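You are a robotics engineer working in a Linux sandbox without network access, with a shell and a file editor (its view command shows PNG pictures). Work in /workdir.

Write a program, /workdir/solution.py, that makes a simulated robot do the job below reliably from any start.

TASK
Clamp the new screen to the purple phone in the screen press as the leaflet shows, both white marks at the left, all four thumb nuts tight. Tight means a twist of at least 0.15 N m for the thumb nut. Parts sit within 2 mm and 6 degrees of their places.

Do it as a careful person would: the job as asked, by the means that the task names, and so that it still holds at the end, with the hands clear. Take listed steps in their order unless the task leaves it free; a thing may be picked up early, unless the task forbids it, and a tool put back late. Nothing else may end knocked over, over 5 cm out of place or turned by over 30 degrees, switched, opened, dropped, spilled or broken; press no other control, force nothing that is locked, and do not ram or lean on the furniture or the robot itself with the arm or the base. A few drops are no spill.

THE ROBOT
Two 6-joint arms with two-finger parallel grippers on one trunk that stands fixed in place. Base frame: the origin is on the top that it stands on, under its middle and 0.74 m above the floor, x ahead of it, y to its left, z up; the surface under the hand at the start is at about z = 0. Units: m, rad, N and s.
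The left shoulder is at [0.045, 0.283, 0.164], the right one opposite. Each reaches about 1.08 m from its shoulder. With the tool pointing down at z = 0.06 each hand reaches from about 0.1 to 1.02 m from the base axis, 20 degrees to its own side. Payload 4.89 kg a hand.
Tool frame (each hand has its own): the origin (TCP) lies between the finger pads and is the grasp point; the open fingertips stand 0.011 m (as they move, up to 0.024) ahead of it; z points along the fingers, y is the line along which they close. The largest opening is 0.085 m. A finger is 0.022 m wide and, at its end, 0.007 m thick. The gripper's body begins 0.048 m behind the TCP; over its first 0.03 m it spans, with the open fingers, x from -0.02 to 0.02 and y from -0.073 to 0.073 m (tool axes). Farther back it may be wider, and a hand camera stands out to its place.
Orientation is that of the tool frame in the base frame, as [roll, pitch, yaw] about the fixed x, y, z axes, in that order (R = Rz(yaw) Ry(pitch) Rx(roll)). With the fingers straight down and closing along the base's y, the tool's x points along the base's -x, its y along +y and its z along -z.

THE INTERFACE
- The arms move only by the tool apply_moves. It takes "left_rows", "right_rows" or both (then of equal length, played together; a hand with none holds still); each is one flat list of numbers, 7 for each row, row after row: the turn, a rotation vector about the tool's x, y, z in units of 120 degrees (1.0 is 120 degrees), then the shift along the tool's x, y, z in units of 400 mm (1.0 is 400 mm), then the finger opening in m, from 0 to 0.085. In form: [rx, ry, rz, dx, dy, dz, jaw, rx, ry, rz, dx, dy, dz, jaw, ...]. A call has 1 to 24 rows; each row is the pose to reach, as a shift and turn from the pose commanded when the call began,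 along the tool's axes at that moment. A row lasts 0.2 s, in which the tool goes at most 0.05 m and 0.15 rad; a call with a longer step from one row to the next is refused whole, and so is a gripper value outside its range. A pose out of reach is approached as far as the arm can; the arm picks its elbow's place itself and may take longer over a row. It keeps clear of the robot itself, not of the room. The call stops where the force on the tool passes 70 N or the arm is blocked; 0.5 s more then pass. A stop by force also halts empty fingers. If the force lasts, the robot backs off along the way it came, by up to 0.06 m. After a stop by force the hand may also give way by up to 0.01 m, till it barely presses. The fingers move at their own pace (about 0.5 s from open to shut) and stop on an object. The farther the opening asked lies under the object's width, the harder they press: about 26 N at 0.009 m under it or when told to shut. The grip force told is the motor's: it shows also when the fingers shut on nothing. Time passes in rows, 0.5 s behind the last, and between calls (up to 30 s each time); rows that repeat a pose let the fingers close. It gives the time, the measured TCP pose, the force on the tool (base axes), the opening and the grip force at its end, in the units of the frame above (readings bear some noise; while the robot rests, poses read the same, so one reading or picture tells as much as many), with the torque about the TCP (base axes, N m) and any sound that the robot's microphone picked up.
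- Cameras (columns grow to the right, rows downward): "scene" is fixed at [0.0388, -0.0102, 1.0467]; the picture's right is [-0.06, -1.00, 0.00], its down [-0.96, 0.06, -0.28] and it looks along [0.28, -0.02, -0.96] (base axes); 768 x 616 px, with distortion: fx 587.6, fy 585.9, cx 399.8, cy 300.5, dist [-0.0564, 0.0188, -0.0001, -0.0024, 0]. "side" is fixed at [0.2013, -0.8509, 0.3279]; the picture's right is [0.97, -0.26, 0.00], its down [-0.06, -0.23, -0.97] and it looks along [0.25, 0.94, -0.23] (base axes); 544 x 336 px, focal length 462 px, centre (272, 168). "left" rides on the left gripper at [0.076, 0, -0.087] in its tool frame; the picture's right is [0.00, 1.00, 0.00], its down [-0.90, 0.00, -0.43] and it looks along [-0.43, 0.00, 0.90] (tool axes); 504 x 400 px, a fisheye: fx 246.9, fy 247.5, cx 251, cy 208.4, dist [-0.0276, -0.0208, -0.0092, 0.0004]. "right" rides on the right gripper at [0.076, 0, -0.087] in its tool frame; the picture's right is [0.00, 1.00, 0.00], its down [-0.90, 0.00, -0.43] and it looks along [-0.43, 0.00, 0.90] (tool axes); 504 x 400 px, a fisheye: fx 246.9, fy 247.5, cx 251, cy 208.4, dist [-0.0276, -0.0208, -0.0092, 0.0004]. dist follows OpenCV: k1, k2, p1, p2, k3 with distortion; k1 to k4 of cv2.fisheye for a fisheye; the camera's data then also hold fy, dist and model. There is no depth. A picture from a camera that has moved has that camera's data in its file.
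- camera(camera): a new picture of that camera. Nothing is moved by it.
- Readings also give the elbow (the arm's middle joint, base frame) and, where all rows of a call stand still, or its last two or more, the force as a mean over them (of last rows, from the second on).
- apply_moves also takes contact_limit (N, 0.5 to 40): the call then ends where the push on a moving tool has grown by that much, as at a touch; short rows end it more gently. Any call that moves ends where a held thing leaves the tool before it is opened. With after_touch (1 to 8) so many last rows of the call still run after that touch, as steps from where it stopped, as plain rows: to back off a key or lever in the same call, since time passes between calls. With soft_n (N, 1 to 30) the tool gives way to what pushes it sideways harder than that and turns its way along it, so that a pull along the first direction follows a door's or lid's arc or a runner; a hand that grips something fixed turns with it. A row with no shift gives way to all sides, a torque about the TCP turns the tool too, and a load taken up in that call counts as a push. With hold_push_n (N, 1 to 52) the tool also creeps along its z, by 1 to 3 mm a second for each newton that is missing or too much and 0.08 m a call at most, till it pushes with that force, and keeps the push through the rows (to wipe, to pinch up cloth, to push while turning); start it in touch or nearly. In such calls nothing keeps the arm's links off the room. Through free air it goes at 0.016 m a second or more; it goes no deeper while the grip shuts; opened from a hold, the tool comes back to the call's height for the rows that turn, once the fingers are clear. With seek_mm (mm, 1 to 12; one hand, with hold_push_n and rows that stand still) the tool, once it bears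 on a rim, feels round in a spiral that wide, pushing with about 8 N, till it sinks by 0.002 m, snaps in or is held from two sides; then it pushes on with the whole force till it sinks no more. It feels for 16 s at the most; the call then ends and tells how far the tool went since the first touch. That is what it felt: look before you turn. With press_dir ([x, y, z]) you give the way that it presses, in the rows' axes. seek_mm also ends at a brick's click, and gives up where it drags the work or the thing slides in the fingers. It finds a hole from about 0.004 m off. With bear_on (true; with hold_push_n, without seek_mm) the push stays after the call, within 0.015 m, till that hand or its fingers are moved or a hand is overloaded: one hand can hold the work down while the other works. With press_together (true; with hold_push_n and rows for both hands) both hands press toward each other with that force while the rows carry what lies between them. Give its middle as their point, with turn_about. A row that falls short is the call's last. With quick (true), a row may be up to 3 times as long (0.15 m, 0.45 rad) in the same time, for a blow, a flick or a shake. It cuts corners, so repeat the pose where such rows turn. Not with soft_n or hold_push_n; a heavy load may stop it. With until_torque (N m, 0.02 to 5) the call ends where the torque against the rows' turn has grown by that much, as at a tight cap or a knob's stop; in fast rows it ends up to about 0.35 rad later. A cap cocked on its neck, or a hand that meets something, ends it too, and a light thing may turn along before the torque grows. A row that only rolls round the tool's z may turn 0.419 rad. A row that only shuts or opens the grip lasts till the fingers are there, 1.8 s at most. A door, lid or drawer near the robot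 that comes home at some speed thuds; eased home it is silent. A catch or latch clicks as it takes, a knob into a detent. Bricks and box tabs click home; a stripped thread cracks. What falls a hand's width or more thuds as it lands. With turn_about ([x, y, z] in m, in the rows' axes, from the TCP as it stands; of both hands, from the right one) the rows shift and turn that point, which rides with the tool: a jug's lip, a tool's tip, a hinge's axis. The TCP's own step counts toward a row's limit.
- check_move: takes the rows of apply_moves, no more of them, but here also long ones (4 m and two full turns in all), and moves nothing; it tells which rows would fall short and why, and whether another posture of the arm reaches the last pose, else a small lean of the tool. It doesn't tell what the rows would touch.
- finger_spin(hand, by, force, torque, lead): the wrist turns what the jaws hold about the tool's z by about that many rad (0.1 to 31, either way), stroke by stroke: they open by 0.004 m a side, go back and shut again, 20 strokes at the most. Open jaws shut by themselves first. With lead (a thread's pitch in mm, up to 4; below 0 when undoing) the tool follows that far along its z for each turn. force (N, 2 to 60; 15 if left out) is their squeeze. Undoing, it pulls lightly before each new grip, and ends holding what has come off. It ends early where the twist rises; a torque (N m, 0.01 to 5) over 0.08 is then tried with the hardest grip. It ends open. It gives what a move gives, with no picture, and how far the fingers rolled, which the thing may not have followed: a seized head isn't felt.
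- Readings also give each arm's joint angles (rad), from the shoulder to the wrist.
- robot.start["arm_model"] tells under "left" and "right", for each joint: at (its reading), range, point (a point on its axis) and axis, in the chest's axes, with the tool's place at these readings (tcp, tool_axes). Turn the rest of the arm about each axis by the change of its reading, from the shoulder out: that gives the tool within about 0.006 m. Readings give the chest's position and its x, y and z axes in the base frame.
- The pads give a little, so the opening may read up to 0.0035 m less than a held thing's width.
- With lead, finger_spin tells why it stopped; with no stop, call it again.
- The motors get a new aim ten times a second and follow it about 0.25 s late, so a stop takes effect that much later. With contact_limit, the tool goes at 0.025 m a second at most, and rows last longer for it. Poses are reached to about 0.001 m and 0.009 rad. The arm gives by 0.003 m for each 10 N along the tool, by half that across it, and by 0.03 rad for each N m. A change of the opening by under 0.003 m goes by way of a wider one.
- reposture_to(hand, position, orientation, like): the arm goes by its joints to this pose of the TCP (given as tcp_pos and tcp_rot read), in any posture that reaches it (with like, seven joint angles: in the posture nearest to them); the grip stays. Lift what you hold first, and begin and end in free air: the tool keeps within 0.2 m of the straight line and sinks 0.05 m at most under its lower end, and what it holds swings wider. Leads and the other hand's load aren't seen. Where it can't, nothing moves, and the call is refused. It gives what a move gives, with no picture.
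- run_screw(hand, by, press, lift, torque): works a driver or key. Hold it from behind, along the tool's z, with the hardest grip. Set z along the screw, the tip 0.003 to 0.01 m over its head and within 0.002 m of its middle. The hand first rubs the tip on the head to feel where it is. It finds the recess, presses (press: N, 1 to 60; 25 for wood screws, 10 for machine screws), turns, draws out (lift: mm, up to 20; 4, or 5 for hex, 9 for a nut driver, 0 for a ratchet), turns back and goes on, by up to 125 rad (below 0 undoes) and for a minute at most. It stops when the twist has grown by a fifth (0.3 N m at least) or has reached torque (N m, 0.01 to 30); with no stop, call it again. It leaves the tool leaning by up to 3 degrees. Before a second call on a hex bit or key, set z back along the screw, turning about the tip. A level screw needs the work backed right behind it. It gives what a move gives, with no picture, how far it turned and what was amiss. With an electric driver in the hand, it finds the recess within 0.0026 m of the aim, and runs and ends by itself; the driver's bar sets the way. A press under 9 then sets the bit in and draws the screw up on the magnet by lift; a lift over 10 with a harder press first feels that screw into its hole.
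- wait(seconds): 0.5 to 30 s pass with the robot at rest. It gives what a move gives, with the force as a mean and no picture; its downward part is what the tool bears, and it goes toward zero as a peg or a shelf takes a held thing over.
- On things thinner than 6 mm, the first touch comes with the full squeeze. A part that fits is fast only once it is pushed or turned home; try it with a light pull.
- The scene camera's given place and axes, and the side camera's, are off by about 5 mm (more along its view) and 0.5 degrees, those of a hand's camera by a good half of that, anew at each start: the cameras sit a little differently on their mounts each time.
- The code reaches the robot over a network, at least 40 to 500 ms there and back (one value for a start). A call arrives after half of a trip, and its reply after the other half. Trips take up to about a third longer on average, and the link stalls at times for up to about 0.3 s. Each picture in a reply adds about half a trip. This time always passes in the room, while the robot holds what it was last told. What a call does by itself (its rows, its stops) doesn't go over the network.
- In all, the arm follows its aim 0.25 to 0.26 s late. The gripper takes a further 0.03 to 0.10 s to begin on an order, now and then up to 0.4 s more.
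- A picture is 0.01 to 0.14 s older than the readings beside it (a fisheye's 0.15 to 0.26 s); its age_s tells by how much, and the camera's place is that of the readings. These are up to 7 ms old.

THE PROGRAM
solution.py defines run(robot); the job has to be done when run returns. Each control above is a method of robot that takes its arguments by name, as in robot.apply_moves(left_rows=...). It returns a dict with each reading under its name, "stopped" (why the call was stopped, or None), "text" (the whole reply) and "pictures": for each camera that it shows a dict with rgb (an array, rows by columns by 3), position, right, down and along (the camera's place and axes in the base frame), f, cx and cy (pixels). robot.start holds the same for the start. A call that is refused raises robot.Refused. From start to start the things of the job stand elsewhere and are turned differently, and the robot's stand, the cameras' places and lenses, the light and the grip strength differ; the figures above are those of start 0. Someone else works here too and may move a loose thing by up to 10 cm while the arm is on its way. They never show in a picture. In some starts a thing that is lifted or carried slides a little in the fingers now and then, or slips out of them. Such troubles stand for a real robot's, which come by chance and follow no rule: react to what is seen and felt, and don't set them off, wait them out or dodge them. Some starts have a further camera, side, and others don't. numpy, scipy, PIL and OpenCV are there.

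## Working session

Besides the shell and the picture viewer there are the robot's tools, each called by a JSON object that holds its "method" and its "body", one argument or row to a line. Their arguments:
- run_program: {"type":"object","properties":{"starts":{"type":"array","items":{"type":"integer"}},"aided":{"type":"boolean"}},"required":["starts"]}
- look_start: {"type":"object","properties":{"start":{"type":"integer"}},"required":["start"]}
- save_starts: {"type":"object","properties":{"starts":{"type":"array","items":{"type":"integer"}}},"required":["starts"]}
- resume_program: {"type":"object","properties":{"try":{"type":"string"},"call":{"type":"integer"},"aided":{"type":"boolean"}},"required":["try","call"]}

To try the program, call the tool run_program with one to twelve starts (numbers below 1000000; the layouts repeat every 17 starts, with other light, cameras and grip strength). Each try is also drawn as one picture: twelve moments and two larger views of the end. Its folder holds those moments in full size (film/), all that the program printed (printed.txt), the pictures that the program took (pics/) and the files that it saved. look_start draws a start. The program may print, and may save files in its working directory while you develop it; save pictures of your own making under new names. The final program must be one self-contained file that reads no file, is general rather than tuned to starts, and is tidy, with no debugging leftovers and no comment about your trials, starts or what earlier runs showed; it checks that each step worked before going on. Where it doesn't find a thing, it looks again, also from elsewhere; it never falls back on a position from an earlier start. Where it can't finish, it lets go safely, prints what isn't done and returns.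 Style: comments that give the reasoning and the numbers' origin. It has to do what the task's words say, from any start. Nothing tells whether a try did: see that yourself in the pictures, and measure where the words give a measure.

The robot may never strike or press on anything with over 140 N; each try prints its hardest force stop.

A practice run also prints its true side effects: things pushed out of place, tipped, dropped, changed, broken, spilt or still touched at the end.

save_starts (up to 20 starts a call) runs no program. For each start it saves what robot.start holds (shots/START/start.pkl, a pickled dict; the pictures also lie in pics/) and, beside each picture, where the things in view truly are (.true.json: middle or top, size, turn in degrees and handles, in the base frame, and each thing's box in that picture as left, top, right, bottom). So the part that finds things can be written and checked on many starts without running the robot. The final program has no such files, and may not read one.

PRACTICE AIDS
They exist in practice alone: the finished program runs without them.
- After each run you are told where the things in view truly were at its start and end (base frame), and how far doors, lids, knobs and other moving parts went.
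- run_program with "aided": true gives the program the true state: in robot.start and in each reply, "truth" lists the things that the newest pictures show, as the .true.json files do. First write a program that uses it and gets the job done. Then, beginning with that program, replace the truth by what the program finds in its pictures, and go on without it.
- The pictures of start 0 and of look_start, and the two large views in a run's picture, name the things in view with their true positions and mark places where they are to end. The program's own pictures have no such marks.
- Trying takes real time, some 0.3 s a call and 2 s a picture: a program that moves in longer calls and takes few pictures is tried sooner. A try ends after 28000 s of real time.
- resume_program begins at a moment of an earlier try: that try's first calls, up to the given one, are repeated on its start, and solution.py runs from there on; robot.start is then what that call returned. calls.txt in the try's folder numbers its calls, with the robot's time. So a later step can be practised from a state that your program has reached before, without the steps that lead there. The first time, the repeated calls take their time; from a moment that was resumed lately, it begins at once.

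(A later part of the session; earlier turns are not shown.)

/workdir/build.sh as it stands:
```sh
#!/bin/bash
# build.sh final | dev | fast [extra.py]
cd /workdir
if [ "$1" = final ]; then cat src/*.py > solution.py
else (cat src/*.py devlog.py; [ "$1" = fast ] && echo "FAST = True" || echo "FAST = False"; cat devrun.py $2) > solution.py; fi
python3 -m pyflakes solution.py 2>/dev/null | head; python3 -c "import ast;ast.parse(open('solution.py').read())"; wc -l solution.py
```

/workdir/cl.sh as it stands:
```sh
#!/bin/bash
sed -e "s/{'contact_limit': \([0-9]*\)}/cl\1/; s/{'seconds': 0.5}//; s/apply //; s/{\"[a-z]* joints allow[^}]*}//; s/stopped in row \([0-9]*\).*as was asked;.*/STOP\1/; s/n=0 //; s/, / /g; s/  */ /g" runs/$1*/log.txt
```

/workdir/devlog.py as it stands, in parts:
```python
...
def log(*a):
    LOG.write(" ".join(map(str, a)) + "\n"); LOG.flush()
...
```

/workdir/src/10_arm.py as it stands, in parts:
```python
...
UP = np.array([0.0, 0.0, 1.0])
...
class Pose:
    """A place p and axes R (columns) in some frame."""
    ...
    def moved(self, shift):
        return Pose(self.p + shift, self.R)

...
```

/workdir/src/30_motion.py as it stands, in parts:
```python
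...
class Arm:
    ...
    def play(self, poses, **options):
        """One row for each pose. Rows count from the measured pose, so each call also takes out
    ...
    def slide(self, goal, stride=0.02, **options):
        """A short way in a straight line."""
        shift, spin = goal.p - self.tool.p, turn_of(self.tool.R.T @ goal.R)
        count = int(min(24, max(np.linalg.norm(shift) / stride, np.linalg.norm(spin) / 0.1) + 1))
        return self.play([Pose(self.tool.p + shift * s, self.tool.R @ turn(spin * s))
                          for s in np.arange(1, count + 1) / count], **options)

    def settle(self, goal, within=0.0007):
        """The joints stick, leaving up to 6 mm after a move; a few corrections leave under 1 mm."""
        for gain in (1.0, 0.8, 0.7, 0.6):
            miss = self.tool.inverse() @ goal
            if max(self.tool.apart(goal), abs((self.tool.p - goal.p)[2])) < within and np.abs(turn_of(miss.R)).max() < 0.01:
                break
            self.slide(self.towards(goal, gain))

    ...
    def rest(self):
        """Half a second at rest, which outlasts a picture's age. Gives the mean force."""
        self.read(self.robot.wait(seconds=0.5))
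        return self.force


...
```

```bash
cd /workdir && ./cl.sh 015_start0 | sed -n '40,100p' | cut -c1-210
```

```text
 measure phone 0.002 d=[0.5 -0.0 0.2] [0.0 12.0 -1.0] share 1.00 at [287.8 285.2 12.2] -90.0 tilt 0.6 | true [0.2 -0.2 -0.2] yaw -90.0 tilt 0
 measure phone 0.008 d=[0.3 0.0 0.5] [2.0 17.0 -2.0] share 1.00 at [287.8 285.4 12.5] -90.1 tilt 0.9 | true [0.2 -0.4 -0.5] yaw -90.0 tilt 0
#24 t=65.7 l n=3 p=[287.0 285.6 43.7] r=[3.142 0.002 1.571] F=[0.1 0.5 -1.4] T=[0.0 0.02 0.04] gap=0.0601 25.5 
#25 t=67.1 l n=4 p=[289.7 284.8 115.7] r=[-3.14 0.002 1.571] F=[-0.8 0.6 -0.6] T=[-0.03 0.03 0.01] gap=0.0601 25.9 
#26 t=69.5 l n=8 p=[355.0 55.9 114.6] r=[3.14 0.002 1.421] F=[-0.6 0.1 -2.0] T=[0.0 0.01 -0.01] gap=0.0601 26.1 
#27 t=71.0 l n=3 cl6 p=[357.0 57.7 92.7] r=[3.14 0.0 1.431] F=[-0.4 -0.1 -1.4] T=[0.01 0.03 -0.01] gap=0.0601 26.1 
#28 t=72.0 wait l p=[356.6 57.6 92.4] r=[3.14 0.0 1.429] F=[-0.2 0.2 -0.2] T=[-0.03 0.04 0.0] gap=0.0601 25.7 
#29 camera left pic 5
 measure phone 0.002 d=[-0.1 0.0 0.2] [0.0 3.0 -1.0] share 1.00 at [356.6 57.4 72.7] -98.2 tilt 0.9 | true [-0.6 -0.4 -0.7] yaw -98.0 tilt 0
 measure phone 0.008 d=[-0.2 0.0 0.3] [1.0 5.0 -1.0] share 1.00 at [356.6 57.5 72.8] -98.2 tilt 1.0 | true [-0.6 -0.5 -0.8] yaw -98.0 tilt 0
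 measure press 0.0015 d=[0.4 -0.0 -0.0] [-0.0 -0.0 -1.0] share 0.85 at [357.0 57.4 -0.0] -98.2 tilt 0.0 | true [0.0 0.6 0.0] yaw -98.0 tilt 0
#30 t=74.1 l n=4 cl6 p=[356.9 58.8 60.9] r=[3.14 0.0 1.431] F=[0.0 -0.9 -1.1] T=[0.04 0.01 0.02] gap=0.0601 25.9 
#31 t=75.2 wait l p=[356.8 58.9 60.7] r=[3.14 0.0 1.431] F=[0.3 -0.5 -0.6] T=[-0.04 0.01 -0.04] gap=0.0601 25.5 
#32 camera left pic 6
 measure phone 0.002 d=[-0.1 0.0 0.2] [0.0 3.0 -1.0] share 1.00 at [356.8 58.7 41.0] -98.1 tilt 0.9 | true [0.2 0.3 0.0] yaw -98.0 tilt 0
 measure phone 0.008 d=[-0.2 0.0 0.3] [1.0 5.0 -1.0] share 1.00 at [356.8 58.8 41.1] -98.1 tilt 1.0 | true [0.2 0.2 -0.1] yaw -98.0 tilt 0
 measure press 0.0015 d=[0.2 0.2 -0.0] [-0.0 0.0 0.0] share 0.85 at [357.1 57.2 -0.0] -98.2 tilt 0.0 | true [-0.1 0.8 0.0] yaw -98.0 tilt 0
#33 t=76.2 l n=1 cl6 p=[356.4 56.1 54.6] r=[3.14 0.0 1.429] F=[0.4 0.0 -0.9] T=[-0.01 -0.02 0.0] gap=0.0601 25.8 
#34 t=77.0 l n=1 p=[357.6 57.3 54.5] r=[3.14 0.0 1.431] F=[0.4 0.4 -1.5] T=[0.02 0.0 0.02] gap=0.0601 25.9 
#35 t=78.3 l n=4 cl9 p=[357.3 58.0 49.7] r=[3.138 0.002 1.429] F=[-0.2 0.6 -0.8] T=[0.02 -0.03 0.0] gap=0.0601 25.8 
#36 t=79.4 l n=4 cl9 p=[358.0 57.6 48.6] r=[3.138 0.0 1.431] F=[0.1 -0.6 0.5] T=[-0.03 -0.04 -0.01] gap=0.0601 25.4 STOP3
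 lower (0.0s) 14.5 miss [-0.7 0.9 14.5]
#37 t=81.7 l n=5 cl6 p=[357.4 58.1 91.6] r=[-3.134 0.002 1.422] F=[0.3 -0.4 -1.3] T=[0.03 0.0 0.02] gap=0.0601 25.6 
#38 t=82.8 wait l p=[357.4 58.1 91.5] r=[-3.134 0.002 1.422] F=[0.3 0.5 -1.4] T=[0.0 -0.05 0.02] gap=0.0601 26.0 
#39 camera left pic 7
 measure phone 0.002 d=[-0.1 0.0 0.2] [0.0 4.0 -1.0] share 1.00 at [357.2 57.9 71.8] -98.6 tilt 0.9 | true [-0.2 0.1 -0.8] yaw -99.0 tilt 0
 measure phone 0.008 d=[-0.2 0.0 0.3] [1.0 6.0 -1.0] share 1.00 at [357.2 58.0 71.9] -98.6 tilt 1.0 | true [-0.2 -0.0 -0.9] yaw -99.0 tilt 0
 measure press 0.0015 d=[-0.1 -0.2 -0.0] [0.0 -0.0 -1.0] share 0.85 at [356.9 57.3 -0.0] -98.2 tilt 0.0 | true [0.1 0.7 0.0] yaw -98.0 tilt 0
#40 t=84.8 l n=4 cl6 p=[356.3 57.5 60.8] r=[3.14 0.0 1.431] F=[0.2 0.0 -0.7] T=[0.02 0.01 0.0] gap=0.0601 25.7 
#41 t=85.8 wait l p=[356.3 57.5 60.9] r=[3.14 0.0 1.431] F=[-0.5 -0.3 -0.5] T=[0.0 -0.02 0.01] gap=0.0601 25.3 
#42 camera left pic 8
 measure phone 0.002 d=[-0.1 0.0 0.2] [0.0 4.0 -1.0] share 1.00 at [356.3 57.3 41.2] -98.1 tilt 0.9 | true [-0.3 -0.3 -0.2] yaw -98.0 tilt 0
 measure phone 0.008 d=[-0.2 0.0 0.3] [1.0 6.0 -1.0] share 1.00 at [356.3 57.4 41.3] -98.1 tilt 1.0 | true [-0.3 -0.4 -0.3] yaw -98.0 tilt 0
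 measure press 0.0015 d=[0.0 0.1 -0.0] [0.0 -0.0 -0.0] share 0.78 at [357.0 57.3 -0.0] -98.2 tilt 0.0 | true [-0.0 0.7 0.0] yaw -98.0 tilt 0
#43 t=87.0 l n=1 cl6 p=[356.4 56.3 54.9] r=[3.14 0.0 1.431] F=[0.3 1.0 -1.3] T=[0.01 0.04 0.04] gap=0.0601 25.4 
#44 t=87.7 l n=1 p=[357.9 57.4 54.6] r=[3.14 0.0 1.431] F=[0.5 0.4 -2.0] T=[0.03 -0.02 -0.02] gap=0.0601 25.9 
#45 t=88.5 l n=1 p=[356.9 57.3 55.0] r=[3.14 0.0 1.431] F=[-0.8 -0.1 -0.9] T=[0.0 0.01 0.02] gap=0.0601 25.6 
#46 t=89.8 l n=4 cl9 p=[356.4 56.3 49.5] r=[3.14 0.0 1.431] F=[0.9 0.0 -0.2] T=[-0.07 0.0 0.02] gap=0.0601 25.8 
#47 t=91.2 l n=4 cl9 p=[357.4 56.7 48.8] r=[3.14 0.005 1.431] F=[0.0 1.5 -0.8] T=[-0.01 0.06 0.02] gap=0.0601 25.2 STOP4
 lower (0.0s) 14.7 miss [0.4 0.5 14.7]
#48 t=93.4 l n=5 cl6 p=[356.7 56.7 92.2] r=[-3.141 -0.004 1.422] F=[-0.4 -0.9 -1.7] T=[-0.01 -0.01 0.05] gap=0.0601 25.6 
#49 t=94.5 wait l p=[356.8 56.7 92.7] r=[3.14 -0.004 1.422] F=[0.4 0.5 -0.6] T=[-0.01 -0.01 0.01] gap=0.0601 25.0 
#50 camera left pic 9
 measure phone 0.002 d=[-0.1 0.0 0.2] [0.0 -1.0 -1.0] share 1.00 at [356.8 56.6 73.0] -98.6 tilt 0.9 | true [0.2 -0.6 0.0] yaw -99.0 tilt 0
 measure phone 0.008 d=[-0.2 0.0 0.3] [1.0 1.0 -1.0] share 1.00 at [356.8 56.6 73.1] -98.6 tilt 1.0 | true [0.2 -0.6 -0.1] yaw -99.0 tilt 0
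 measure press 0.0015 d=[-0.3 -0.0 -0.0] [0.0 -0.0 0.0] share 0.92 at [357.0 57.6 -0.0] -98.2 tilt 0.0 | true [-0.0 0.4 0.0] yaw -98.0 tilt 0
#51 t=96.6 l n=4 cl6 p=[357.7 57.3 59.8] r=[3.14 -0.004 1.422] F=[0.9 -0.5 -0.9] T=[0.06 0.04 -0.01] gap=0.0601 25.4 
#52 t=97.7 wait l p=[358.0 57.3 59.6] r=[3.14 -0.004 1.422] F=[0.5 0.0 -0.6] T=[0.01 -0.02 0.02] gap=0.0601 25.9 
#53 camera left pic 10
 measure phone 0.002 d=[-0.1 0.0 0.2] [0.0 -1.0 -1.0] share 1.00 at [358.0 57.2 39.9] -98.6 tilt 0.9 | true [-0.0 -0.2 -0.9] yaw -99.0 tilt 0
 measure phone 0.008 d=[-0.2 0.0 0.3] [2.0 1.0 -1.0] share 1.00 at [358.0 57.2 40.0] -98.6 tilt 1.0 | true [-0.0 -0.2 -1.0] yaw -99.0 tilt 0
 measure press 0.0015 d=[0.4 0.1 -0.0] [-0.0 -0.0 2.0] share 0.88 at [357.1 57.2 -0.0] -98.1 tilt 0.0 | true [-0.1 0.8 0.0] yaw -98.0 tilt 0
#54 t=98.6 l n=1 cl6 p=[356.2 57.4 54.9] r=[-3.135 -0.003 1.431] F=[-0.2 -0.2 -0.9] T=[-0.01 -0.01 0.0] gap=0.0601 25.1 
#55 t=99.4 l n=1 p=[357.2 57.4 55.6] r=[3.14 -0.004 1.431] F=[0.0 -0.4 -1.3] T=[-0.01 0.03 0.0] gap=0.0601 25.4 
#56 t=100.7 l n=4 cl9 p=[356.9 56.4 49.8] r=[3.14 -0.004 1.431] F=[-0.7 0.5 -0.5] T=[0.05 0.03 0.02] gap=0.0601 25.4 
#57 t=102.1 l n=4 cl9 p=[357.2 56.4 45.8] r=[3.141 0.003 1.429] F=[-1.4 5.5 4.4] T=[-0.23 0.13 -0.06] gap=0.0601 25.8 
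#58 t=103.5 l n=4 cl9 p=[357.1 57.2 40.7] r=[-3.14 0.003 1.431] F=[0.6 3.2 8.2] T=[-0.24 0.2 -0.04] gap=0.0601 25.4 
#59 t=104.7 l n=4 cl9 p=[357.4 57.6 40.1] r=[-3.14 0.002 1.431] F=[-0.3 0.8 -1.7] T=[-0.02 0.03 0.02] gap=0.0601 25.7 STOP3
 lower (0.0s) 6.0 miss [-0.7 0.2 6.0]
PRINT Trouble: the phone doesn't go into its place
== recover 
```

```bash
cd /workdir && ./cl.sh 015_start0 | sed -n '485,530p' | cut -c1-210
```

```text
#314 t=412.6 l n=4 cl6 p=[545.9 287.2 25.9] r=[-3.14 0.0 1.96] F=[0.2 -0.6 -0.5] T=[0.0 -0.01 0.0] gap=0.0315 0.1 
#315 t=413.3 l n=1 p=[544.7 287.4 26.0] r=[-3.14 0.0 1.96] F=[-0.2 -0.3 -0.2] T=[-0.01 -0.02 0.0] gap=0.0315 0.0 
#316 t=414.1 l n=1 p=[544.9 285.2 27.2] r=[-3.14 0.0 1.96] F=[-0.1 0.1 -0.6] T=[0.01 -0.01 -0.02] gap=0.0315 0.1 
#317 t=414.8 l n=1 p=[544.6 285.4 25.9] r=[-3.14 0.0 1.96] F=[-0.7 0.5 0.6] T=[-0.01 -0.01 -0.01] gap=0.0315 0.0 
#318 t=415.6 l n=1 p=[544.7 286.3 27.6] r=[-3.14 0.0 1.96] F=[0.7 0.0 -0.2] T=[-0.01 -0.01 -0.01] gap=0.0315 0.0 
#319 t=416.8 l n=2 p=[544.7 286.2 27.5] r=[-3.14 0.0 1.96] F=[0.0 -0.2 -0.3] T=[0.02 -0.02 0.03] gap=0.0177 25.7 
#320 t=417.8 wait l p=[544.7 286.2 27.5] r=[-3.14 0.0 1.96] F=[-0.2 -0.4 0.2] T=[0.01 -0.04 0.0] gap=0.0177 26.4 
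#321 camera left pic 47
 measure buffer 0.002 d=[-1.9 -0.0 0.1] [0.0 -0.0 0.0] share 0.46 at [545.3 284.6 0.1] 112.3 tilt 0.1 | true [1.7 -3.6 0.9] yaw 106.0 tilt 0
 measure buffer 0.008 d=[-1.3 0.0 1.1] [-0.0 -4.0 0.0] share 0.46 at [545.1 285.1 1.1] 112.3 tilt 0.2 | true [1.9 -4.1 -0.1] yaw 106.0 tilt 0
#322 t=419.3 l n=4 p=[543.9 286.4 39.5] r=[-3.14 0.0 1.96] F=[0.2 -0.6 -0.4] T=[-0.04 0.01 0.0] gap=0.0177 26.0 
#323 t=420.7 l n=4 p=[544.4 285.1 117.1] r=[-3.14 0.0 1.96] F=[1.0 0.1 0.0] T=[0.01 -0.01 0.01] gap=0.0177 25.9 
#324 t=423.2 l n=7 p=[403.4 86.6 113.4] r=[3.141 -0.001 1.424] F=[-0.7 -0.2 0.7] T=[0.02 0.01 -0.01] gap=0.0177 26.1 
#325 t=424.4 l n=2 cl6 p=[408.4 87.2 99.5] r=[3.141 -0.003 1.426] F=[-1.2 -0.3 -0.1] T=[0.0 0.05 0.02] gap=0.0177 25.4 
#326 t=425.4 wait l p=[408.2 87.2 99.5] r=[3.141 -0.003 1.426] F=[0.2 0.5 0.3] T=[0.02 -0.02 -0.03] gap=0.0177 25.3 
#327 camera left pic 48
 measure buffer 0.002 d=[-4.6 -0.0 0.2] [0.0 -1.0 0.0] share 0.85 at [407.3 81.1 72.4] 81.7 tilt 0.3 | true [-0.3 0.9 0.6] yaw 75.0 tilt 0
 measure buffer 0.008 d=[-6.0 -0.0 -1.6] [0.0 -78.0 0.0] share 1.00 at [407.2 79.7 70.5] 81.7 tilt 4.6 | true [-0.2 2.3 2.5] yaw 75.0 tilt 0
 measure filled press 0.0015 d=[0.4 -0.1 -0.0] [0.0 0.0 4.0] share 0.87 at [356.7 57.4 -0.0] -98.1 tilt 0.0 | true [0.3 0.6 0.0] yaw -98.0 tilt 0
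#328 t=426.5 l n=1 cl6 p=[408.5 90.2 93.2] r=[3.141 -0.003 1.426] F=[0.0 -0.5 0.0] T=[-0.03 0.01 -0.03] gap=0.0177 25.7 
#329 t=427.3 l n=1 p=[409.7 91.3 95.0] r=[3.141 -0.003 1.426] F=[-0.8 -0.5 0.1] T=[0.0 -0.02 -0.01] gap=0.0177 25.8 
#330 t=428.0 l n=1 p=[408.6 91.6 94.7] r=[3.141 -0.003 1.426] F=[-0.4 0.4 1.0] T=[-0.01 0.01 0.02] gap=0.0177 25.7 
#331 t=428.8 l n=1 p=[407.5 90.4 94.7] r=[3.141 -0.003 1.426] F=[-1.0 -0.4 0.1] T=[0.0 0.01 -0.01] gap=0.0177 25.5 
#332 t=429.5 l n=1 p=[408.5 90.5 93.7] r=[3.141 -0.003 1.426] F=[0.4 -0.6 -0.4] T=[-0.02 -0.03 -0.02] gap=0.0177 25.5 
#333 t=431.0 l n=4 cl6 p=[408.0 90.6 89.9] r=[3.141 -0.003 1.426] F=[1.1 -1.0 0.5] T=[0.03 0.0 0.02] gap=0.0177 26.0 STOP4
 lower (0.0s) 17.6 miss [-0.2 -0.1 17.6]
#334 t=431.9 l n=1 cl6 p=[409.0 90.8 100.3] r=[3.14 0.005 1.426] F=[0.5 -0.6 0.1] T=[-0.01 0.01 -0.01] gap=0.0177 26.1 
#335 t=433.0 wait l p=[408.8 90.8 100.1] r=[3.14 0.005 1.426] F=[0.8 -0.2 -0.1] T=[0.01 -0.01 -0.03] gap=0.0177 25.6 
#336 camera left pic 49
 measure buffer 0.002 d=[-0.5 -0.0 -0.2] [0.0 -1.0 -0.0] share 0.96 at [407.9 84.0 72.8] 81.7 tilt 0.2 | true [0.1 1.0 0.2] yaw 75.0 tilt 0
 measure buffer 0.008 d=[-1.6 -0.0 -2.0] [-0.0 -56.0 -0.0] share 1.00 at [407.7 82.8 71.0] 81.7 tilt 3.0 | true [0.3 2.2 2.0] yaw 75.0 tilt 0
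 measure filled press 0.0015 d=[-0.5 0.2 -0.0] [0.0 0.0 -0.0] share 0.85 at [356.9 57.9 -0.0] -98.2 tilt 0.0 | true [0.1 0.1 0.0] yaw -98.0 tilt 0
#337 t=434.0 l n=1 cl6 p=[409.0 91.8 94.1] r=[-3.135 0.007 1.434] F=[0.0 0.4 0.6] T=[0.0 0.0 0.0] gap=0.0177 25.9 
#338 t=434.8 l n=1 p=[408.6 91.8 94.0] r=[3.142 0.005 1.435] F=[0.3 0.2 -0.4] T=[-0.04 0.01 0.02] gap=0.0177 25.8 
#339 t=436.5 l n=4 cl6 p=[407.9 91.7 89.1] r=[3.14 0.005 1.426] F=[0.1 -0.3 0.7] T=[0.01 -0.08 0.05] gap=0.0177 26.0 STOP4
 lower (0.0s) 16.8 miss [0.2 0.3 16.9]
#340 t=437.4 l n=2 cl6 p=[407.4 90.6 99.8] r=[3.142 -0.004 1.435] F=[-0.5 -0.1 0.0] T=[0.02 -0.02 0.0] gap=0.0177 26.0 
#341 t=438.5 wait l p=[407.4 90.7 99.6] r=[3.142 -0.004 1.435] F=[0.7 -0.2 0.7] T=[0.0 0.03 -0.02] gap=0.0177 25.9 
#342 camera left pic 50
 measure buffer 0.002 d=[-0.6 -0.0 -0.1] [0.0 -1.0 -0.0] share 0.96 at [406.5 84.0 72.3] 82.2 tilt 0.4 | true [0.5 1.0 0.7] yaw 76.0 tilt 0
 measure buffer 0.008 d=[-1.5 -0.0 -1.9] [0.0 -57.0 -0.0] share 0.96 at [406.4 83.1 70.5] 82.2 tilt 3.6 | true [0.6 1.9 2.5] yaw 76.0 tilt 0
 measure filled press 0.0015 d=[0.3 -0.2 -0.0] [0.0 0.0 -2.0] share 0.85 at [356.7 57.6 -0.0] -98.3 tilt 0.0 | true [0.3 0.4 0.0] yaw -98.0 tilt 0
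#343 t=439.5 l n=1 cl6 p=[407.9 90.4 94.3] r=[-3.141 0.005 1.421] F=[-0.2 0.2 1.0] T=[-0.03 0.0 0.0] gap=0.0177 26.2 
#344 t=441.1 l n=4 cl6 p=[409.3 91.8 89.3] r=[-3.141 0.005 1.421] F=[0.2 0.5 0.8] T=[0.0 0.02 -0.01] gap=0.0177 26.4 STOP4
 lower (0.0s) 17.0 miss [0.9 -1.0 17.1]
PRINT Trouble: the buffer doesn't go into its place
```

```bash
cd /workdir && sed -n '1,6p;30,38p' runs/015_start0/calls.txt | cut -c1-200; sed -n '328,336p' runs/015_start0/calls.txt | cut -c1-160; cat exp_base.py | head -50
```

```text
1 27.9 s apply_moves
2 28.9 s wait
3 29.0 s camera
4 33.2 s apply_moves
5 34.3 s wait
6 34.4 s camera
30 74.1 s apply_moves
31 75.2 s wait
32 75.2 s camera
33 76.2 s apply_moves
34 77.0 s apply_moves
35 78.3 s apply_moves
36 79.4 s apply_moves
37 81.7 s apply_moves
38 82.8 s wait
328 426.5 s apply_moves
329 427.3 s apply_moves
330 428.0 s apply_moves
331 428.8 s apply_moves
332 429.5 s apply_moves
333 431.0 s apply_moves
334 431.9 s apply_moves
335 433.0 s wait
336 433.0 s camera
import numpy as np, pickle, cv2
from scipy.spatial.transform import Rotation as Rot
LOG=open('log.txt','w')
def log(*a):
    print(*a,file=LOG,flush=True)
np.set_printoptions(precision=4,suppress=True,linewidth=200)
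def down(yaw, tilt=0):
    return Rot.from_euler('z', yaw) * Rot.from_euler('xyz', [np.pi, 0, np.pi]) * Rot.from_euler('y', tilt)
class Arm:
    def __init__(s, robot, hand):
        s.r, s.h = robot, hand
        s.sync(robot.start); s.jaw = 0.085
    def sync(s, o):
        s.p = np.array(o[s.h+'_tcp_pos']); s.R = Rot.from_euler('xyz', o[s.h+'_tcp_rot'])
    def rep(s, tag, o):
        h=s.h
        e=(s.R.inv()*Rot.from_euler('xyz', o[h+'_tcp_rot'])).as_rotvec()
        log(tag, 'cmd', s.p, 'err mm', (np.array(o[h+'_tcp_pos'])-s.p)*1000, 'rot mrad', np.round(e*1000), 'F', o[h+'_wrist_force'], 'T', o[h+'_wrist_torque'], 'gap', o[h+'_finger_gap'], o[h+'_finger_force'], o['stopped'], 't', o['t'], {k:v for k,v in o.items() if not k.startswith(('left','right','chest')) and k not in ('t','text','pictures','truth','stopped')})
    def go(s, p=None, R=None, jaw=None, step=0.045, hold=0, **kw):
        p = s.p if p is None else np.array(p, float); R = s.R if R is None else R; jaw = s.jaw if jaw is None else jaw
        d = s.R.inv().apply(p - s.p); rv = (s.R.inv()*R).as_rotvec()
        n = int(max(1, np.ceil(np.linalg.norm(d)/step), np.ceil(np.linalg.norm(rv)/0.14)))
        if n+hold>24:
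            s.go((s.p+p)/2, s.R*Rot.from_rotvec(rv/2), jaw, step)
            return s.go(p,R,jaw,step,hold,**kw)
        rows = []
        for k in list(range(1, n+1))+[n]*hold:
            rows += list(rv*k/n/(2*np.pi/3)) + list(d*k/n/0.4) + [jaw]
        out = s.r.apply_moves(**{s.h+'_rows': [float(x) for x in rows]}, **kw)
        s.p, s.R, s.jaw = p, R, jaw
        s.rep('go', out)
        if out['stopped'] or kw.get('hold_push_n'): s.sync(out)
        return out
    def wait(s,t=0.5):
        o=s.r.wait(seconds=t); s.rep('wait',o); return o
PICS=[]
def shot(A,name):
    o=A.wait(0.5); c=A.r.camera(camera=A.h)
    PICS.append((name,A.h,{k:v for k,v in o.items() if k!='pictures'},c['pictures'][A.h],c.get('truth')))
    pickle.dump(PICS,open('pics.pkl','wb'))
    return c
```

```bash
cd /workdir && ./cl.sh 015_start0 | sed -n '862,932p' | cut -c1-230 | grep -v "^ measure filled\|wait"
```

```text
#566 camera left pic 76
 measure nut 0.002 d=[-1.4 -0.0 0.0] [0.0 0.0 0.0] share 0.93 at [474.6 -56.0 0.0] 179.8 tilt 0.3 | true [-1.6 -0.0 -0.0] yaw -48.0 tilt 1
 measure nut 0.008 d=[-2.1 -0.1 -0.5] [2.0 43.0 -0.0] share 0.94 at [475.4 -55.9 -0.5] 179.8 tilt 2.6 | true [-2.4 -0.1 0.5] yaw -48.0 tilt 1
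#567 t=692.5 l n=4 p=[472.4 -55.1 37.9] r=[-3.138 0.002 3.138] F=[0.0 -0.1 -0.3] T=[0.02 -0.02 0.0] gap=0.0247 25.8 
#568 t=693.9 l n=4 p=[473.1 -55.6 116.0] r=[-3.138 0.002 3.138] F=[-0.3 -0.6 0.5] T=[0.04 0.0 0.0] gap=0.0247 25.3 
#569 t=695.5 l n=3 p=[397.2 14.9 115.4] r=[3.138 0.002 3.013] F=[0.0 -0.5 -0.3] T=[-0.01 0.0 0.0] gap=0.0247 26.2 
#570 t=696.7 l n=2 cl6 p=[398.8 15.2 98.4] r=[-3.137 0.002 3.004] F=[-1.0 0.0 -0.3] T=[0.0 0.01 -0.03] gap=0.0247 25.6 
#572 camera left pic 77
 measure nut 0.002 d=[-0.1 -0.0 -0.1] [0.0 1.0 -0.0] share 0.98 at [400.8 15.0 71.5] 172.1 tilt 0.3 | true [-1.8 0.0 0.5] yaw -56.0 tilt 1
 measure nut 0.008 d=[-0.8 -0.0 -0.8] [-1.0 29.0 0.0] share 0.98 at [401.5 14.9 70.9] 172.1 tilt 1.8 | true [-2.5 0.1 1.1] yaw -56.0 tilt 1
#573 t=698.8 l n=1 cl6 p=[397.0 17.2 94.3] r=[-3.136 -0.009 3.004] F=[-0.7 -0.5 0.3] T=[0.0 0.01 -0.01] gap=0.0247 26.4 
#574 t=699.5 l n=1 p=[398.1 17.0 93.5] r=[3.136 0.0 3.004] F=[0.2 -0.3 -0.4] T=[0.0 -0.03 0.0] gap=0.0247 25.5 
#575 t=701.2 l n=4 cl4 p=[397.9 16.6 87.3] r=[3.138 0.0 3.004] F=[-0.2 -0.9 0.2] T=[-0.07 -0.02 0.0] gap=0.0247 25.5 STOP4
 lower (0.0s) 5.4 miss [0.2 0.1 5.4]
#576 t=761.2 finge l {'hand': 'left' 'by': 22 'lead': 1.0} p=[398.1 16.8 84.9] r=[3.135 0.012 -0.136] F=[-0.2 0.0 0.0] T=[0.01 -0.04 0.0] gap=0.0376 0.1 {'fingers rolled': 18.85 'strokes': 7}
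 TEXT fingers rolled: 18.85 | strokes: 7
#577 t=828.3 finge l {'hand': 'left' 'by': 22 'lead': 1.0} p=[398.7 16.2 81.4] r=[-3.135 0.024 -0.139] F=[0.1 -0.1 -0.6] T=[0.0 0.03 0.0] gap=0.0376 0.1 {'fingers rolled': 18.85 'strokes': 7}
 TEXT fingers rolled: 18.85 | strokes: 7
#578 t=881.8 finge l {'hand': 'left' 'by': 22 'lead': 1.0} p=[398.9 16.2 79.2] r=[-3.124 0.014 1.134] F=[0.1 0.1 -0.7] T=[0.0 -0.01 -0.02] gap=0.0376 0.0 it turns too hard or the strokes slip at about 0.21 N m {'fingers rolled': 8
 TEXT fingers rolled: 8.57 | strokes: 6 | stopped: it turns too hard or the strokes slip at about 0.21 N m
#579 t=883.0 l n=3 p=[399.9 16.3 90.7] r=[-3.124 0.014 1.134] F=[-0.3 -0.9 -0.1] T=[0.0 -0.01 0.01] gap=0.0395 0.1 
#580 t=883.9 l n=2 p=[397.5 17.3 114.4] r=[-3.124 0.014 1.134] F=[-0.3 0.6 -0.7] T=[0.02 -0.01 -0.02] gap=0.0395 0.0 
#582 camera left pic 78
 measure nut 0.0005 d=[-0.1 0.1 -0.3] [-0.0 -0.0 -0.0] share 0.75 at [398.2 16.0 54.7] 172.2 tilt 0.0 | true [-0.2 0.0 -1.7] yaw 141.0 tilt 0
== fit nut
 picking (0.6s) nut 0.07 left lean 0.00 direct True
#583 t=887.1 l n=3 p=[426.2 -70.6 116.3] r=[3.14 -0.005 1.18] F=[0.5 0.1 -0.9] T=[-0.03 0.01 0.0] gap=0.0395 0.1 
#585 camera left pic 79
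 notice (0.1s) nut[392 21]0.55 nut[482 -180]0.98 nut[425 -69]1.00
 measure nut 0.01 d=[-0.7 -1.8 0.0] [-0.0 -0.0 0.0] share 1.00 at [424.6 -70.5 0.0] 0.0 tilt 0.0 | true [0.4 0.5 -0.0] yaw 1.0 tilt 0
 measure nut 0.01 d=[-0.7 -1.8 0.0] [-0.0 -0.0 0.0] share 1.00 at [424.6 -70.5 0.0] 0.0 tilt 0.0 | true [0.4 0.5 -0.0] yaw 1.0 tilt 0
 picking (0.5s) nut 0.06 left lean 0.00 direct True
#586 t=890.0 l n=1 p=[423.3 -71.2 115.4] r=[3.135 0.0 1.18] F=[0.3 0.4 -0.7] T=[0.01 0.03 0.01] gap=0.0395 0.1 
#587 t=891.2 l n=3 p=[424.9 -71.4 63.2] r=[-3.138 0.002 1.18] F=[0.8 0.3 0.6] T=[0.02 0.01 0.01] gap=0.0395 0.1 
#588 t=892.5 l n=1 cl6 p=[425.4 -69.1 44.8] r=[-3.138 -0.003 1.173] F=[-0.8 -0.7 0.5] T=[-0.03 0.01 0.01] gap=0.0395 0.1 
#589 t=893.2 l n=1 p=[424.2 -71.1 45.8] r=[-3.138 -0.003 1.173] F=[0.1 1.3 0.8] T=[0.02 0.03 0.02] gap=0.0395 0.0 
#590 t=894.8 l n=5 cl6 p=[424.7 -70.3 28.6] r=[-3.138 -0.003 1.173] F=[-0.1 0.3 -0.3] T=[0.02 -0.01 0.01] gap=0.0395 0.1 
#591 t=895.6 l n=1 p=[424.6 -70.3 26.8] r=[-3.138 -0.003 1.173] F=[1.1 0.4 -0.4] T=[0.0 0.0 0.0] gap=0.0395 0.0 
#592 t=896.7 l n=2 p=[424.6 -70.3 26.7] r=[-3.138 -0.004 1.182] F=[0.0 -0.8 -0.4] T=[-0.01 0.0 0.01] gap=0.0248 25.9 
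#594 camera left pic 80
 measure nut 0.002 d=[-1.1 0.0 0.1] [-0.0 1.0 0.0] share 0.87 at [424.0 -71.5 0.2] 67.7 tilt 0.3 | true [1.0 1.5 -0.2] yaw 0.0 tilt 1
 measure nut 0.008 d=[-1.8 -0.0 -0.2] [1.0 56.0 -0.0] share 0.96 at [423.8 -72.1 -0.1] 67.7 tilt 3.0 | true [1.2 2.1 0.1] yaw 0.0 tilt 1
#595 t=899.4 l n=4 p=[423.8 -71.7 38.1] r=[-3.138 -0.004 1.182] F=[0.4 0.1 -0.7] T=[0.0 0.03 0.0] gap=0.0248 25.8 
#596 t=900.7 l n=4 p=[425.6 -69.3 114.2] r=[-3.138 -0.004 1.182] F=[0.5 -1.1 -0.6] T=[0.0 0.0 -0.01] gap=0.0248 26.1 
#597 t=902.4 l n=4 p=[305.0 28.4 117.8] r=[3.136 -0.002 0.908] F=[-0.3 0.3 -0.3] T=[-0.01 -0.03 0.02] gap=0.0248 26.3 
#598 t=903.8 l n=2 cl6 p=[308.6 29.7 96.5] r=[-3.138 0.002 0.91] F=[-0.3 0.0 -1.1] T=[-0.01 0.0 -0.04] gap=0.0248 25.9 
#600 camera left pic 81
 measure nut 0.002 d=[0.1 -0.0 0.1] [0.0 2.0 0.0] share 0.85 at [307.6 28.6 70.2] 52.1 tilt 0.3 | true [0.4 1.4 -0.2] yaw -15.0 tilt 1
 measure nut 0.008 d=[0.4 -0.1 0.9] [2.0 50.0 -0.0] share 0.96 at [307.9 28.8 71.0] 52.2 tilt 3.0 | true [0.1 1.2 -1.0] yaw -15.0 tilt 1
#601 t=905.8 l n=1 cl6 p=[307.0 28.4 93.4] r=[3.138 -0.003 0.918] F=[-0.8 -0.3 -1.1] T=[0.01 -0.03 -0.01] gap=0.0248 25.9 
#602 t=906.9 l n=4 cl4 p=[306.9 28.3 93.2] r=[3.138 -0.003 0.918] F=[1.1 -0.4 0.9] T=[-0.01 0.01 0.0] gap=0.0248 25.9 STOP2
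 lower (0.0s) 11.5 miss [-0.4 0.4 11.5]
#603 t=966.6 finge l {'hand': 'left' 'by': 22 'lead': 1.0} p=[304.9 24.0 101.1] r=[3.138 0.002 -0.14] F=[-1.0 0.7 0.0] T=[0.0 -0.02 0.0] gap=0.0377 0.0 {'fingers rolled': 16.755 'strokes': 6}
 TEXT fingers rolled: 16.755 | strokes: 6
#604 t=969.0 finge l {'hand': 'left' 'by': 22 'lead': 1.0} p=[304.9 24.0 101.1] r=[3.138 0.002 -0.14] F=[0.8 0.2 -0.5] T=[0.02 0.0 0.0] gap=0.0 20.6 the jaws are shut and hold nothing {'heard': 'thud thud thud' 'fingers rolled': 0
 TEXT heard: thud thud thud | fingers rolled: 0.0 | strokes: 0 | stopped: the jaws are shut and hold nothing
#605 t=971.1 finge l {'hand': 'left' 'by': 22 'lead': 1.0} p=[304.9 24.0 101.1] r=[3.138 0.002 -0.14] F=[0.5 -0.4 0.3] T=[0.0 -0.01 0.0] gap=0.0 21.1 the jaws are shut and hold nothing {'fingers rolled': 0.0 'strokes': 0}
 TEXT fingers rolled: 0.0 | strokes: 0 | stopped: the jaws are shut and hold nothing
#606 t=972.2 l n=3 p=[304.8 23.6 112.4] r=[3.138 0.002 -0.14] F=[-0.8 -0.4 -0.8] T=[0.0 -0.01 -0.01] gap=0.0387 0.0 
#607 t=973.0 l n=1 p=[304.2 24.4 122.3] r=[3.138 0.002 -0.14] F=[-1.1 -0.3 0.3] T=[0.01 0.02 0.0] gap=0.0387 0.0 
#609 camera left pic 82
```

```bash
cd /workdir && cat > e1.py <<'EOF'

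def _run(robot):
    arm = Arm(robot, 'left'); arm.opening = 0.0
    R = Rotation.from_euler('xyz', [np.pi, 0, 1.431]).as_matrix()
    c = np.array([0.3570, 0.0578, 0.0545])
    def truth():
        arm.rest(); o = robot.camera(camera='left')
        log('   truth', [(t['name'][:12], t['centre'], t['yaw'], t['tilt']) for t in o['truth'] if t['name'] in ('screen press', 'screenless phone')])
    def show(o):
        log('   TEXT', ' | '.join(l for l in o['text'].split('\n') if not l.startswith(('left_', 'right_', 'chest', 't:'))))
    for method in ('seek', 'soft', 'plain'):
        for off in ((1.2, 0), (0, 1.3), (-1.5, -1.5)):
            log('==', method, off)
            g = Pose(c + np.r_[off, 0] / 1000, R)
            arm.slide(g.moved(0.002 * UP), 0.004); arm.settle(g, 0.0005)
            if method == 'seek':
                arm.slide(g.moved(-0.008 * UP), 0.002, contact_limit=5)
                arm.play([arm.tool] * 3, hold_push_n=12, seek_mm=3); show(robot.last)
            elif method == 'soft':
                arm.slide(g.moved(-0.022 * UP), 0.001, soft_n=1.5, contact_limit=15); show(robot.last)
            else:
                arm.slide(g.moved(-0.022 * UP), 0.002, contact_limit=22)
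            log('   RESULT', method, off, np.round((arm.tool.p - c) * 1000 + [0, 0, 20.4], 1))
            truth()
            arm.slide(arm.tool.moved(UP * (0.056 - arm.tool.p[2])), 0.004)
EOF
./build.sh dev e1.py
```

```text
1826 solution.py
```

{"method": "resume_program", "body": {
  "try": "015_start0",
  "call": 34,
  "aided": true
}}

```text
start 0: the program ran to its end; ended at 176 s after 77 calls; force stops 0; side effects: pr phone is still touched; picture: runs/016_start0/film.png
truly, at the start (base frame, m): screen press middle [0.357, 0.058, 0.032], turned -98.0 degrees; screenless phone middle [0.288, 0.285, 0.016], turned -90.0 degrees; new screen middle [0.382, 0.285, 0.013], turned -90.0 degrees; silicone pad middle [0.288, -0.181, 0.014], turned -93.0 degrees; pressure plate middle [0.377, -0.175, 0.016], turned -92.0 degrees; clamp bar middle [0.166, 0.083, 0.005], turned 18.0 degrees; clamp bar middle [0.212, -0.143, 0.005], turned -1.0 degrees; rubber buffer middle [0.147, 0.26, 0.005], turned -9.0 degrees; rubber buffer middle [0.496, 0.398, 0.005], turned -124.0 degrees; rubber buffer middle [0.547, 0.281, 0.005], turned 107.0 degrees; rubber buffer middle [0.675, 0.285, 0.005], turned 6.0 degrees; thumb nut middle [0.473, -0.056, 0.007], turned -49.0 degrees; thumb nut middle [0.425, -0.07, 0.007], turned 1.0 degrees; thumb nut middle [0.485, -0.182, 0.007], turned 83.0 degrees; thumb nut middle [0.437, -0.314, 0.007], turned 161.0 degrees; lid middle [0.672, -0.32, 0.116], turned -94.0 degrees
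truly, at the end (base frame, m): screen press middle [0.356, 0.059, 0.032], turned -98.0 degrees; screenless phone middle [0.356, 0.056, 0.041], turned -98.0 degrees; new screen middle [0.382, 0.285, 0.013], turned -90.0 degrees; silicone pad middle [0.288, -0.181, 0.014], turned -93.0 degrees; pressure plate middle [0.377, -0.175, 0.016], turned -92.0 degrees; clamp bar middle [0.166, 0.083, 0.005], turned 18.0 degrees; clamp bar middle [0.212, -0.143, 0.005], turned -1.0 degrees; rubber buffer middle [0.147, 0.26, 0.005], turned -9.0 degrees; rubber buffer middle [0.496, 0.398, 0.005], turned -124.0 degrees; rubber buffer middle [0.547, 0.281, 0.005], turned 107.0 degrees; rubber buffer middle [0.675, 0.285, 0.005], turned 6.0 degrees; thumb nut middle [0.473, -0.056, 0.007], turned -49.0 degrees; thumb nut middle [0.425, -0.07, 0.007], turned 1.0 degrees; thumb nut middle [0.485, -0.182, 0.007], turned 83.0 degrees; thumb nut middle [0.437, -0.314, 0.007], turned 161.0 degrees; lid middle [0.672, -0.32, 0.116], turned -94.0 degrees
```

```bash
cd /workdir && ./cl.sh 016_start0 | grep -v "wait\|camera\| n=1 p=" | cut -c1-330
```

```text
== seek (1.2 0)
#6 t=82.1 l n=4 cl5 p=[358.5 58.1 50.3] r=[-3.141 0.0 1.427] F=[0.0 -0.7 -0.4] T=[-0.07 0.01 -0.07] gap=0.0603 25.8 STOP4
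#7 t=85.7 l n=3 {'hold_push_n': 12 'seek_mm': 3} p=[357.3 57.7 34.7] r=[3.138 -0.005 1.429] F=[0.1 1.1 0.5] T=[-0.03 0.0 0.0] gap=0.0603 25.5 stopped in row 3 (left hand): it sank and bears again or is held from two sides; the commanded pose is now the measured one 
 TEXT left joints allow a turn about the tool's z of: [1.92 -4.014] | the left tool went since the first touch: [-0.0013 -0.0003 -0.0153] | stopped in row 3 (left hand): it sank and bears again or is held from two sides; the commanded pose is now the measured one
 RESULT seek (1.2 0) [ 0.3 -0.1 0.6]
 truth [('screen press' [0.357 0.058 0.032] -98.0 0) ('screenless p' [0.357 0.058 0.018] -98.0 0)]
#10 t=88.6 l n=6 p=[357.6 58.3 55.0] r=[3.138 -0.005 1.429] F=[0.5 0.9 -1.1] T=[-0.01 -0.01 -0.01] gap=0.0603 25.8 
== seek (0 1.3)
#14 t=92.7 l n=5 cl5 p=[357.3 58.6 49.4] r=[3.141 -0.003 1.429] F=[0.8 0.7 -1.8] T=[0.0 0.01 0.01] gap=0.0603 25.7 STOP5
#15 t=100.6 l n=3 {'hold_push_n': 12 'seek_mm': 3} p=[358.1 58.1 34.2] r=[-3.135 0.005 1.429] F=[0.2 -0.1 0.4] T=[-0.02 0.07 -0.01] gap=0.0603 25.8 stopped in row 3 (left hand): it sank and bears again or is held from two sides; the commanded pose is now the measured one 
 TEXT left joints allow a turn about the tool's z of: [1.92 -4.189] | the left tool went since the first touch: [0.0013 -0.0004 -0.0003] | stopped in row 3 (left hand): it sank and bears again or is held from two sides; the commanded pose is now the measured one
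 RESULT seek (0 1.3) [1.1 0.3 0.1]
 truth [('screen press' [0.358 0.058 0.032] -98.0 0) ('screenless p' [0.358 0.058 0.018] -98.0 0)]
#18 t=103.5 l n=6 p=[358.0 57.4 56.3] r=[-3.136 0.005 1.429] F=[0.0 0.7 -1.6] T=[0.0 -0.03 0.0] gap=0.0603 25.7 
== seek (-1.5 -1.5)
#22 t=107.3 l n=5 cl5 p=[355.7 57.2 50.5] r=[3.14 -0.004 1.431] F=[0.2 0.3 0.8] T=[-0.03 0.01 0.0] gap=0.0603 25.5 STOP5
#23 t=112.3 l n=3 {'hold_push_n': 12 'seek_mm': 3} p=[358.0 58.3 33.9] r=[-3.138 0.003 1.429] F=[0.2 0.9 1.8] T=[0.07 -0.06 -0.01] gap=0.0603 25.6 stopped in row 3 (left hand): it sank and bears again or is held from two sides; the commanded pose is now the measured one 
 TEXT left joints allow a turn about the tool's z of: [1.92 -4.189] | the left tool went since the first touch: [0.0016 0.0011 -0.0155] | stopped in row 3 (left hand): it sank and bears again or is held from two sides; the commanded pose is now the measured one
 RESULT seek (-1.5 -1.5) [ 1. 0.5 -0.2]
 truth [('screen press' [0.358 0.058 0.032] -98.0 0) ('screenless p' [0.358 0.058 0.018] -98.0 0)]
#26 t=115.2 l n=6 p=[358.1 58.7 56.1] r=[-3.138 0.003 1.429] F=[0.3 -0.2 -1.9] T=[0.04 0.0 0.0] gap=0.0603 25.8 
== soft (1.2 0)
#32 t=123.9 l n=22 {'soft_n': 1.5 'contact_limit': 15} p=[357.5 58.7 34.1] r=[3.138 0.0 1.431] F=[-0.2 -0.5 2.1] T=[-0.05 0.1 -0.02] gap=0.0603 25.9 
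 TEXT left joints allow a turn about the tool's z of: [1.92 -4.014]
 RESULT soft (1.2 0) [ 0.5 0.9 -0. ]
 truth [('screen press' [0.358 0.058 0.032] -98.0 0) ('screenless p' [0.358 0.059 0.018] -98.0 0)]
#35 t=126.8 l n=6 p=[357.6 59.0 54.0] r=[3.136 -0.003 1.43] F=[0.5 -0.2 -1.7] T=[0.01 0.0 0.0] gap=0.0603 24.9 
== soft (0 1.3)
#41 t=135.8 l n=23 {'soft_n': 1.5 'contact_limit': 15} p=[358.0 58.5 34.0] r=[-3.14 0.002 1.437] F=[-0.6 0.2 3.5] T=[0.08 0.0 0.01] gap=0.0603 25.7 
 TEXT left joints allow a turn about the tool's z of: [1.92 -4.014]
 RESULT soft (0 1.3) [ 1. 0.7 -0.1]
 truth [('screen press' [0.358 0.058 0.032] -98.0 0) ('screenless p' [0.358 0.059 0.018] -98.0 0)]
#44 t=138.7 l n=6 p=[357.4 59.6 54.0] r=[-3.14 0.004 1.437] F=[-0.9 -0.1 -1.6] T=[-0.01 0.01 0.0] gap=0.0603 25.3 
== soft (-1.5 -1.5)
#45 t=139.6 l n=2 p=[355.2 55.4 56.7] r=[-3.14 0.004 1.428] F=[-0.3 -1.0 -1.8] T=[0.01 -0.01 0.03] gap=0.0603 25.2 
#50 t=147.4 l n=21 {'soft_n': 1.5 'contact_limit': 15} p=[357.9 58.8 34.5] r=[3.14 0.003 1.436] F=[0.9 -1.7 4.3] T=[0.26 0.0 -0.05] gap=0.0603 26.0 
 TEXT left joints allow a turn about the tool's z of: [1.92 -4.189]
 RESULT soft (-1.5 -1.5) [0.9 1. 0.4]
 truth [('screen press' [0.358 0.059 0.032] -98.0 0) ('screenless p' [0.357 0.059 0.019] -98.0 1)]
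#53 t=150.3 l n=6 p=[357.9 59.2 53.9] r=[3.14 0.012 1.434] F=[-0.3 0.0 -1.0] T=[0.01 0.05 0.01] gap=0.0603 25.6 
== plain (1.2 0)
#59 t=157.2 l n=12 cl22 p=[358.3 58.0 33.6] r=[-3.141 -0.006 1.435] F=[-3.2 2.8 3.4] T=[0.31 0.0 -0.03] gap=0.0603 25.5 
 RESULT plain (1.2 0) [ 1.3 0.2 -0.5]
 truth [('screen press' [0.358 0.059 0.032] -98.0 0) ('screenless p' [0.358 0.058 0.018] -98.0 0)]
#62 t=160.1 l n=6 p=[357.6 58.2 54.6] r=[-3.141 0.004 1.435] F=[-0.2 0.6 -1.4] T=[-0.03 -0.01 -0.01] gap=0.0603 26.2 
== plain (0 1.3)
#68 t=166.8 l n=12 cl22 p=[357.5 59.1 33.7] r=[-3.141 -0.005 1.431] F=[2.4 0.8 3.5] T=[0.24 0.0 0.17] gap=0.0603 25.6 
 RESULT plain (0 1.3) [ 0.5 1.3 -0.4]
 truth [('screen press' [0.358 0.059 0.032] -98.0 0) ('screenless p' [0.358 0.059 0.018] -98.0 0)]
#71 t=169.7 l n=6 p=[354.5 59.6 54.5] r=[-3.141 -0.002 1.429] F=[0.2 -0.9 -1.9] T=[0.02 -0.03 -0.01] gap=0.0603 25.3 
== plain (-1.5 -1.5)
#74 t=173.6 l n=12 cl22 p=[356.4 55.8 47.9] r=[3.138 0.007 1.428] F=[-0.4 -0.4 -0.7] T=[0.04 -0.02 0.03] gap=0.0603 25.4 STOP9
 RESULT plain (-1.5 -1.5) [-0.6 -2. 13.8]
 truth [('screen press' [0.356 0.059 0.032] -98.0 0) ('screenless p' [0.356 0.056 0.034] -98.0 4)]
#77 t=175.7 l n=2 p=[356.0 56.0 55.9] r=[3.138 0.007 1.428] F=[0.3 0.3 -1.2] T=[-0.02 0.04 -0.03] gap=0.0603 25.6 
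END real 180.00125169754028 cpu 1.677450274
```

```bash
cd /workdir && cat > e2.py <<'EOF'

def _run(robot):
    arm = Arm(robot, 'left'); arm.opening = 0.0
    R = Rotation.from_euler('xyz', [np.pi, 0, 1.426]).as_matrix()
    c = np.array([0.4080, 0.0926, 0.0945])
    def truth():
        arm.rest(); o = robot.camera(camera='left')
        log('   truth', [(t['name'][:12], t['centre'], t['yaw'], t['tilt']) for t in o['truth'] if t['name'] in ('screen press', 'rubber buffer') and np.hypot(*(c[:2] - t['centre'][:2])) < 0.07 and abs(t['centre'][0] - 0.38) < 0.04])
    def show(o):
        log('   TEXT', ' | '.join(l for l in o['text'].split('\n') if 'went' in l))
    for method in ('soft', 'seek'):
        for off in ((0, 0), (1.5, 0), (0, -2), (-2, 2), (0, 3.5)):
            log('==', method, off)
            g = Pose(c + np.r_[off, 0] / 1000, R)
            arm.slide(g.moved(0.002 * UP), 0.004); arm.settle(g, 0.0005)
            if method == 'seek':
                arm.slide(g.moved(-0.008 * UP), 0.002, contact_limit=4)
                arm.play([arm.tool] * 3, hold_push_n=8, seek_mm=4); show(robot.last)
            elif method == 'soft':
                arm.slide(g.moved(-0.023 * UP), 0.001, soft_n=1.0, contact_limit=10); show(robot.last)
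            log('   RESULT', method, off, np.round((arm.tool.p - c) * 1000 + [0, 0, 22], 1))
            truth()
            arm.slide(arm.tool.moved(UP * (0.097 - arm.tool.p[2])), 0.002)
EOF
./build.sh dev e2.py
```

```text
1824 solution.py
```

{"method": "resume_program", "body": {
  "try": "015_start0",
  "call": 332,
  "aided": true
}}

```text
start 0: the program ran to its end; ended at 590 s after 80 calls; force stops 0; side effects: none; picture: runs/017_start0/film.png
truly, at the start (base frame, m): screen press middle [0.357, 0.058, 0.032], turned -98.0 degrees; screenless phone middle [0.288, 0.285, 0.016], turned -90.0 degrees; new screen middle [0.382, 0.285, 0.013], turned -90.0 degrees; silicone pad middle [0.288, -0.181, 0.014], turned -93.0 degrees; pressure plate middle [0.377, -0.175, 0.016], turned -92.0 degrees; clamp bar middle [0.166, 0.083, 0.005], turned 18.0 degrees; clamp bar middle [0.212, -0.143, 0.005], turned -1.0 degrees; rubber buffer middle [0.147, 0.26, 0.005], turned -9.0 degrees; rubber buffer middle [0.496, 0.398, 0.005], turned -124.0 degrees; rubber buffer middle [0.547, 0.281, 0.005], turned 107.0 degrees; rubber buffer middle [0.675, 0.285, 0.005], turned 6.0 degrees; thumb nut middle [0.473, -0.056, 0.007], turned -49.0 degrees; thumb nut middle [0.425, -0.07, 0.007], turned 1.0 degrees; thumb nut middle [0.485, -0.182, 0.007], turned 83.0 degrees; thumb nut middle [0.437, -0.314, 0.007], turned 161.0 degrees; lid middle [0.672, -0.32, 0.116], turned -94.0 degrees
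truly, at the end (base frame, m): screen press middle [0.357, 0.058, 0.032], turned -98.0 degrees; screenless phone middle [0.356, 0.058, 0.018], turned -98.0 degrees; new screen middle [0.382, 0.285, 0.013], turned -90.0 degrees; silicone pad middle [0.288, -0.181, 0.014], turned -93.0 degrees; pressure plate middle [0.379, -0.175, 0.016], turned -93.0 degrees; clamp bar middle [0.352, 0.023, 0.027], turned 82.0 degrees; clamp bar middle [0.212, -0.143, 0.005], turned -1.0 degrees; rubber buffer middle [0.147, 0.26, 0.005], turned -9.0 degrees; rubber buffer middle [0.547, 0.281, 0.005], turned 107.0 degrees; rubber buffer middle [0.675, 0.285, 0.005], turned 6.0 degrees; thumb nut middle [0.473, -0.056, 0.007], turned -49.0 degrees; thumb nut middle [0.425, -0.07, 0.007], turned 1.0 degrees; thumb nut middle [0.485, -0.182, 0.007], turned 83.0 degrees; thumb nut middle [0.437, -0.314, 0.007], turned 161.0 degrees; leaflet middle [0.618, 0.009, 0.133], turned -92.0 degrees; leaflet middle [0.645, -1.02, 0.133], turned -90.0 degrees
```

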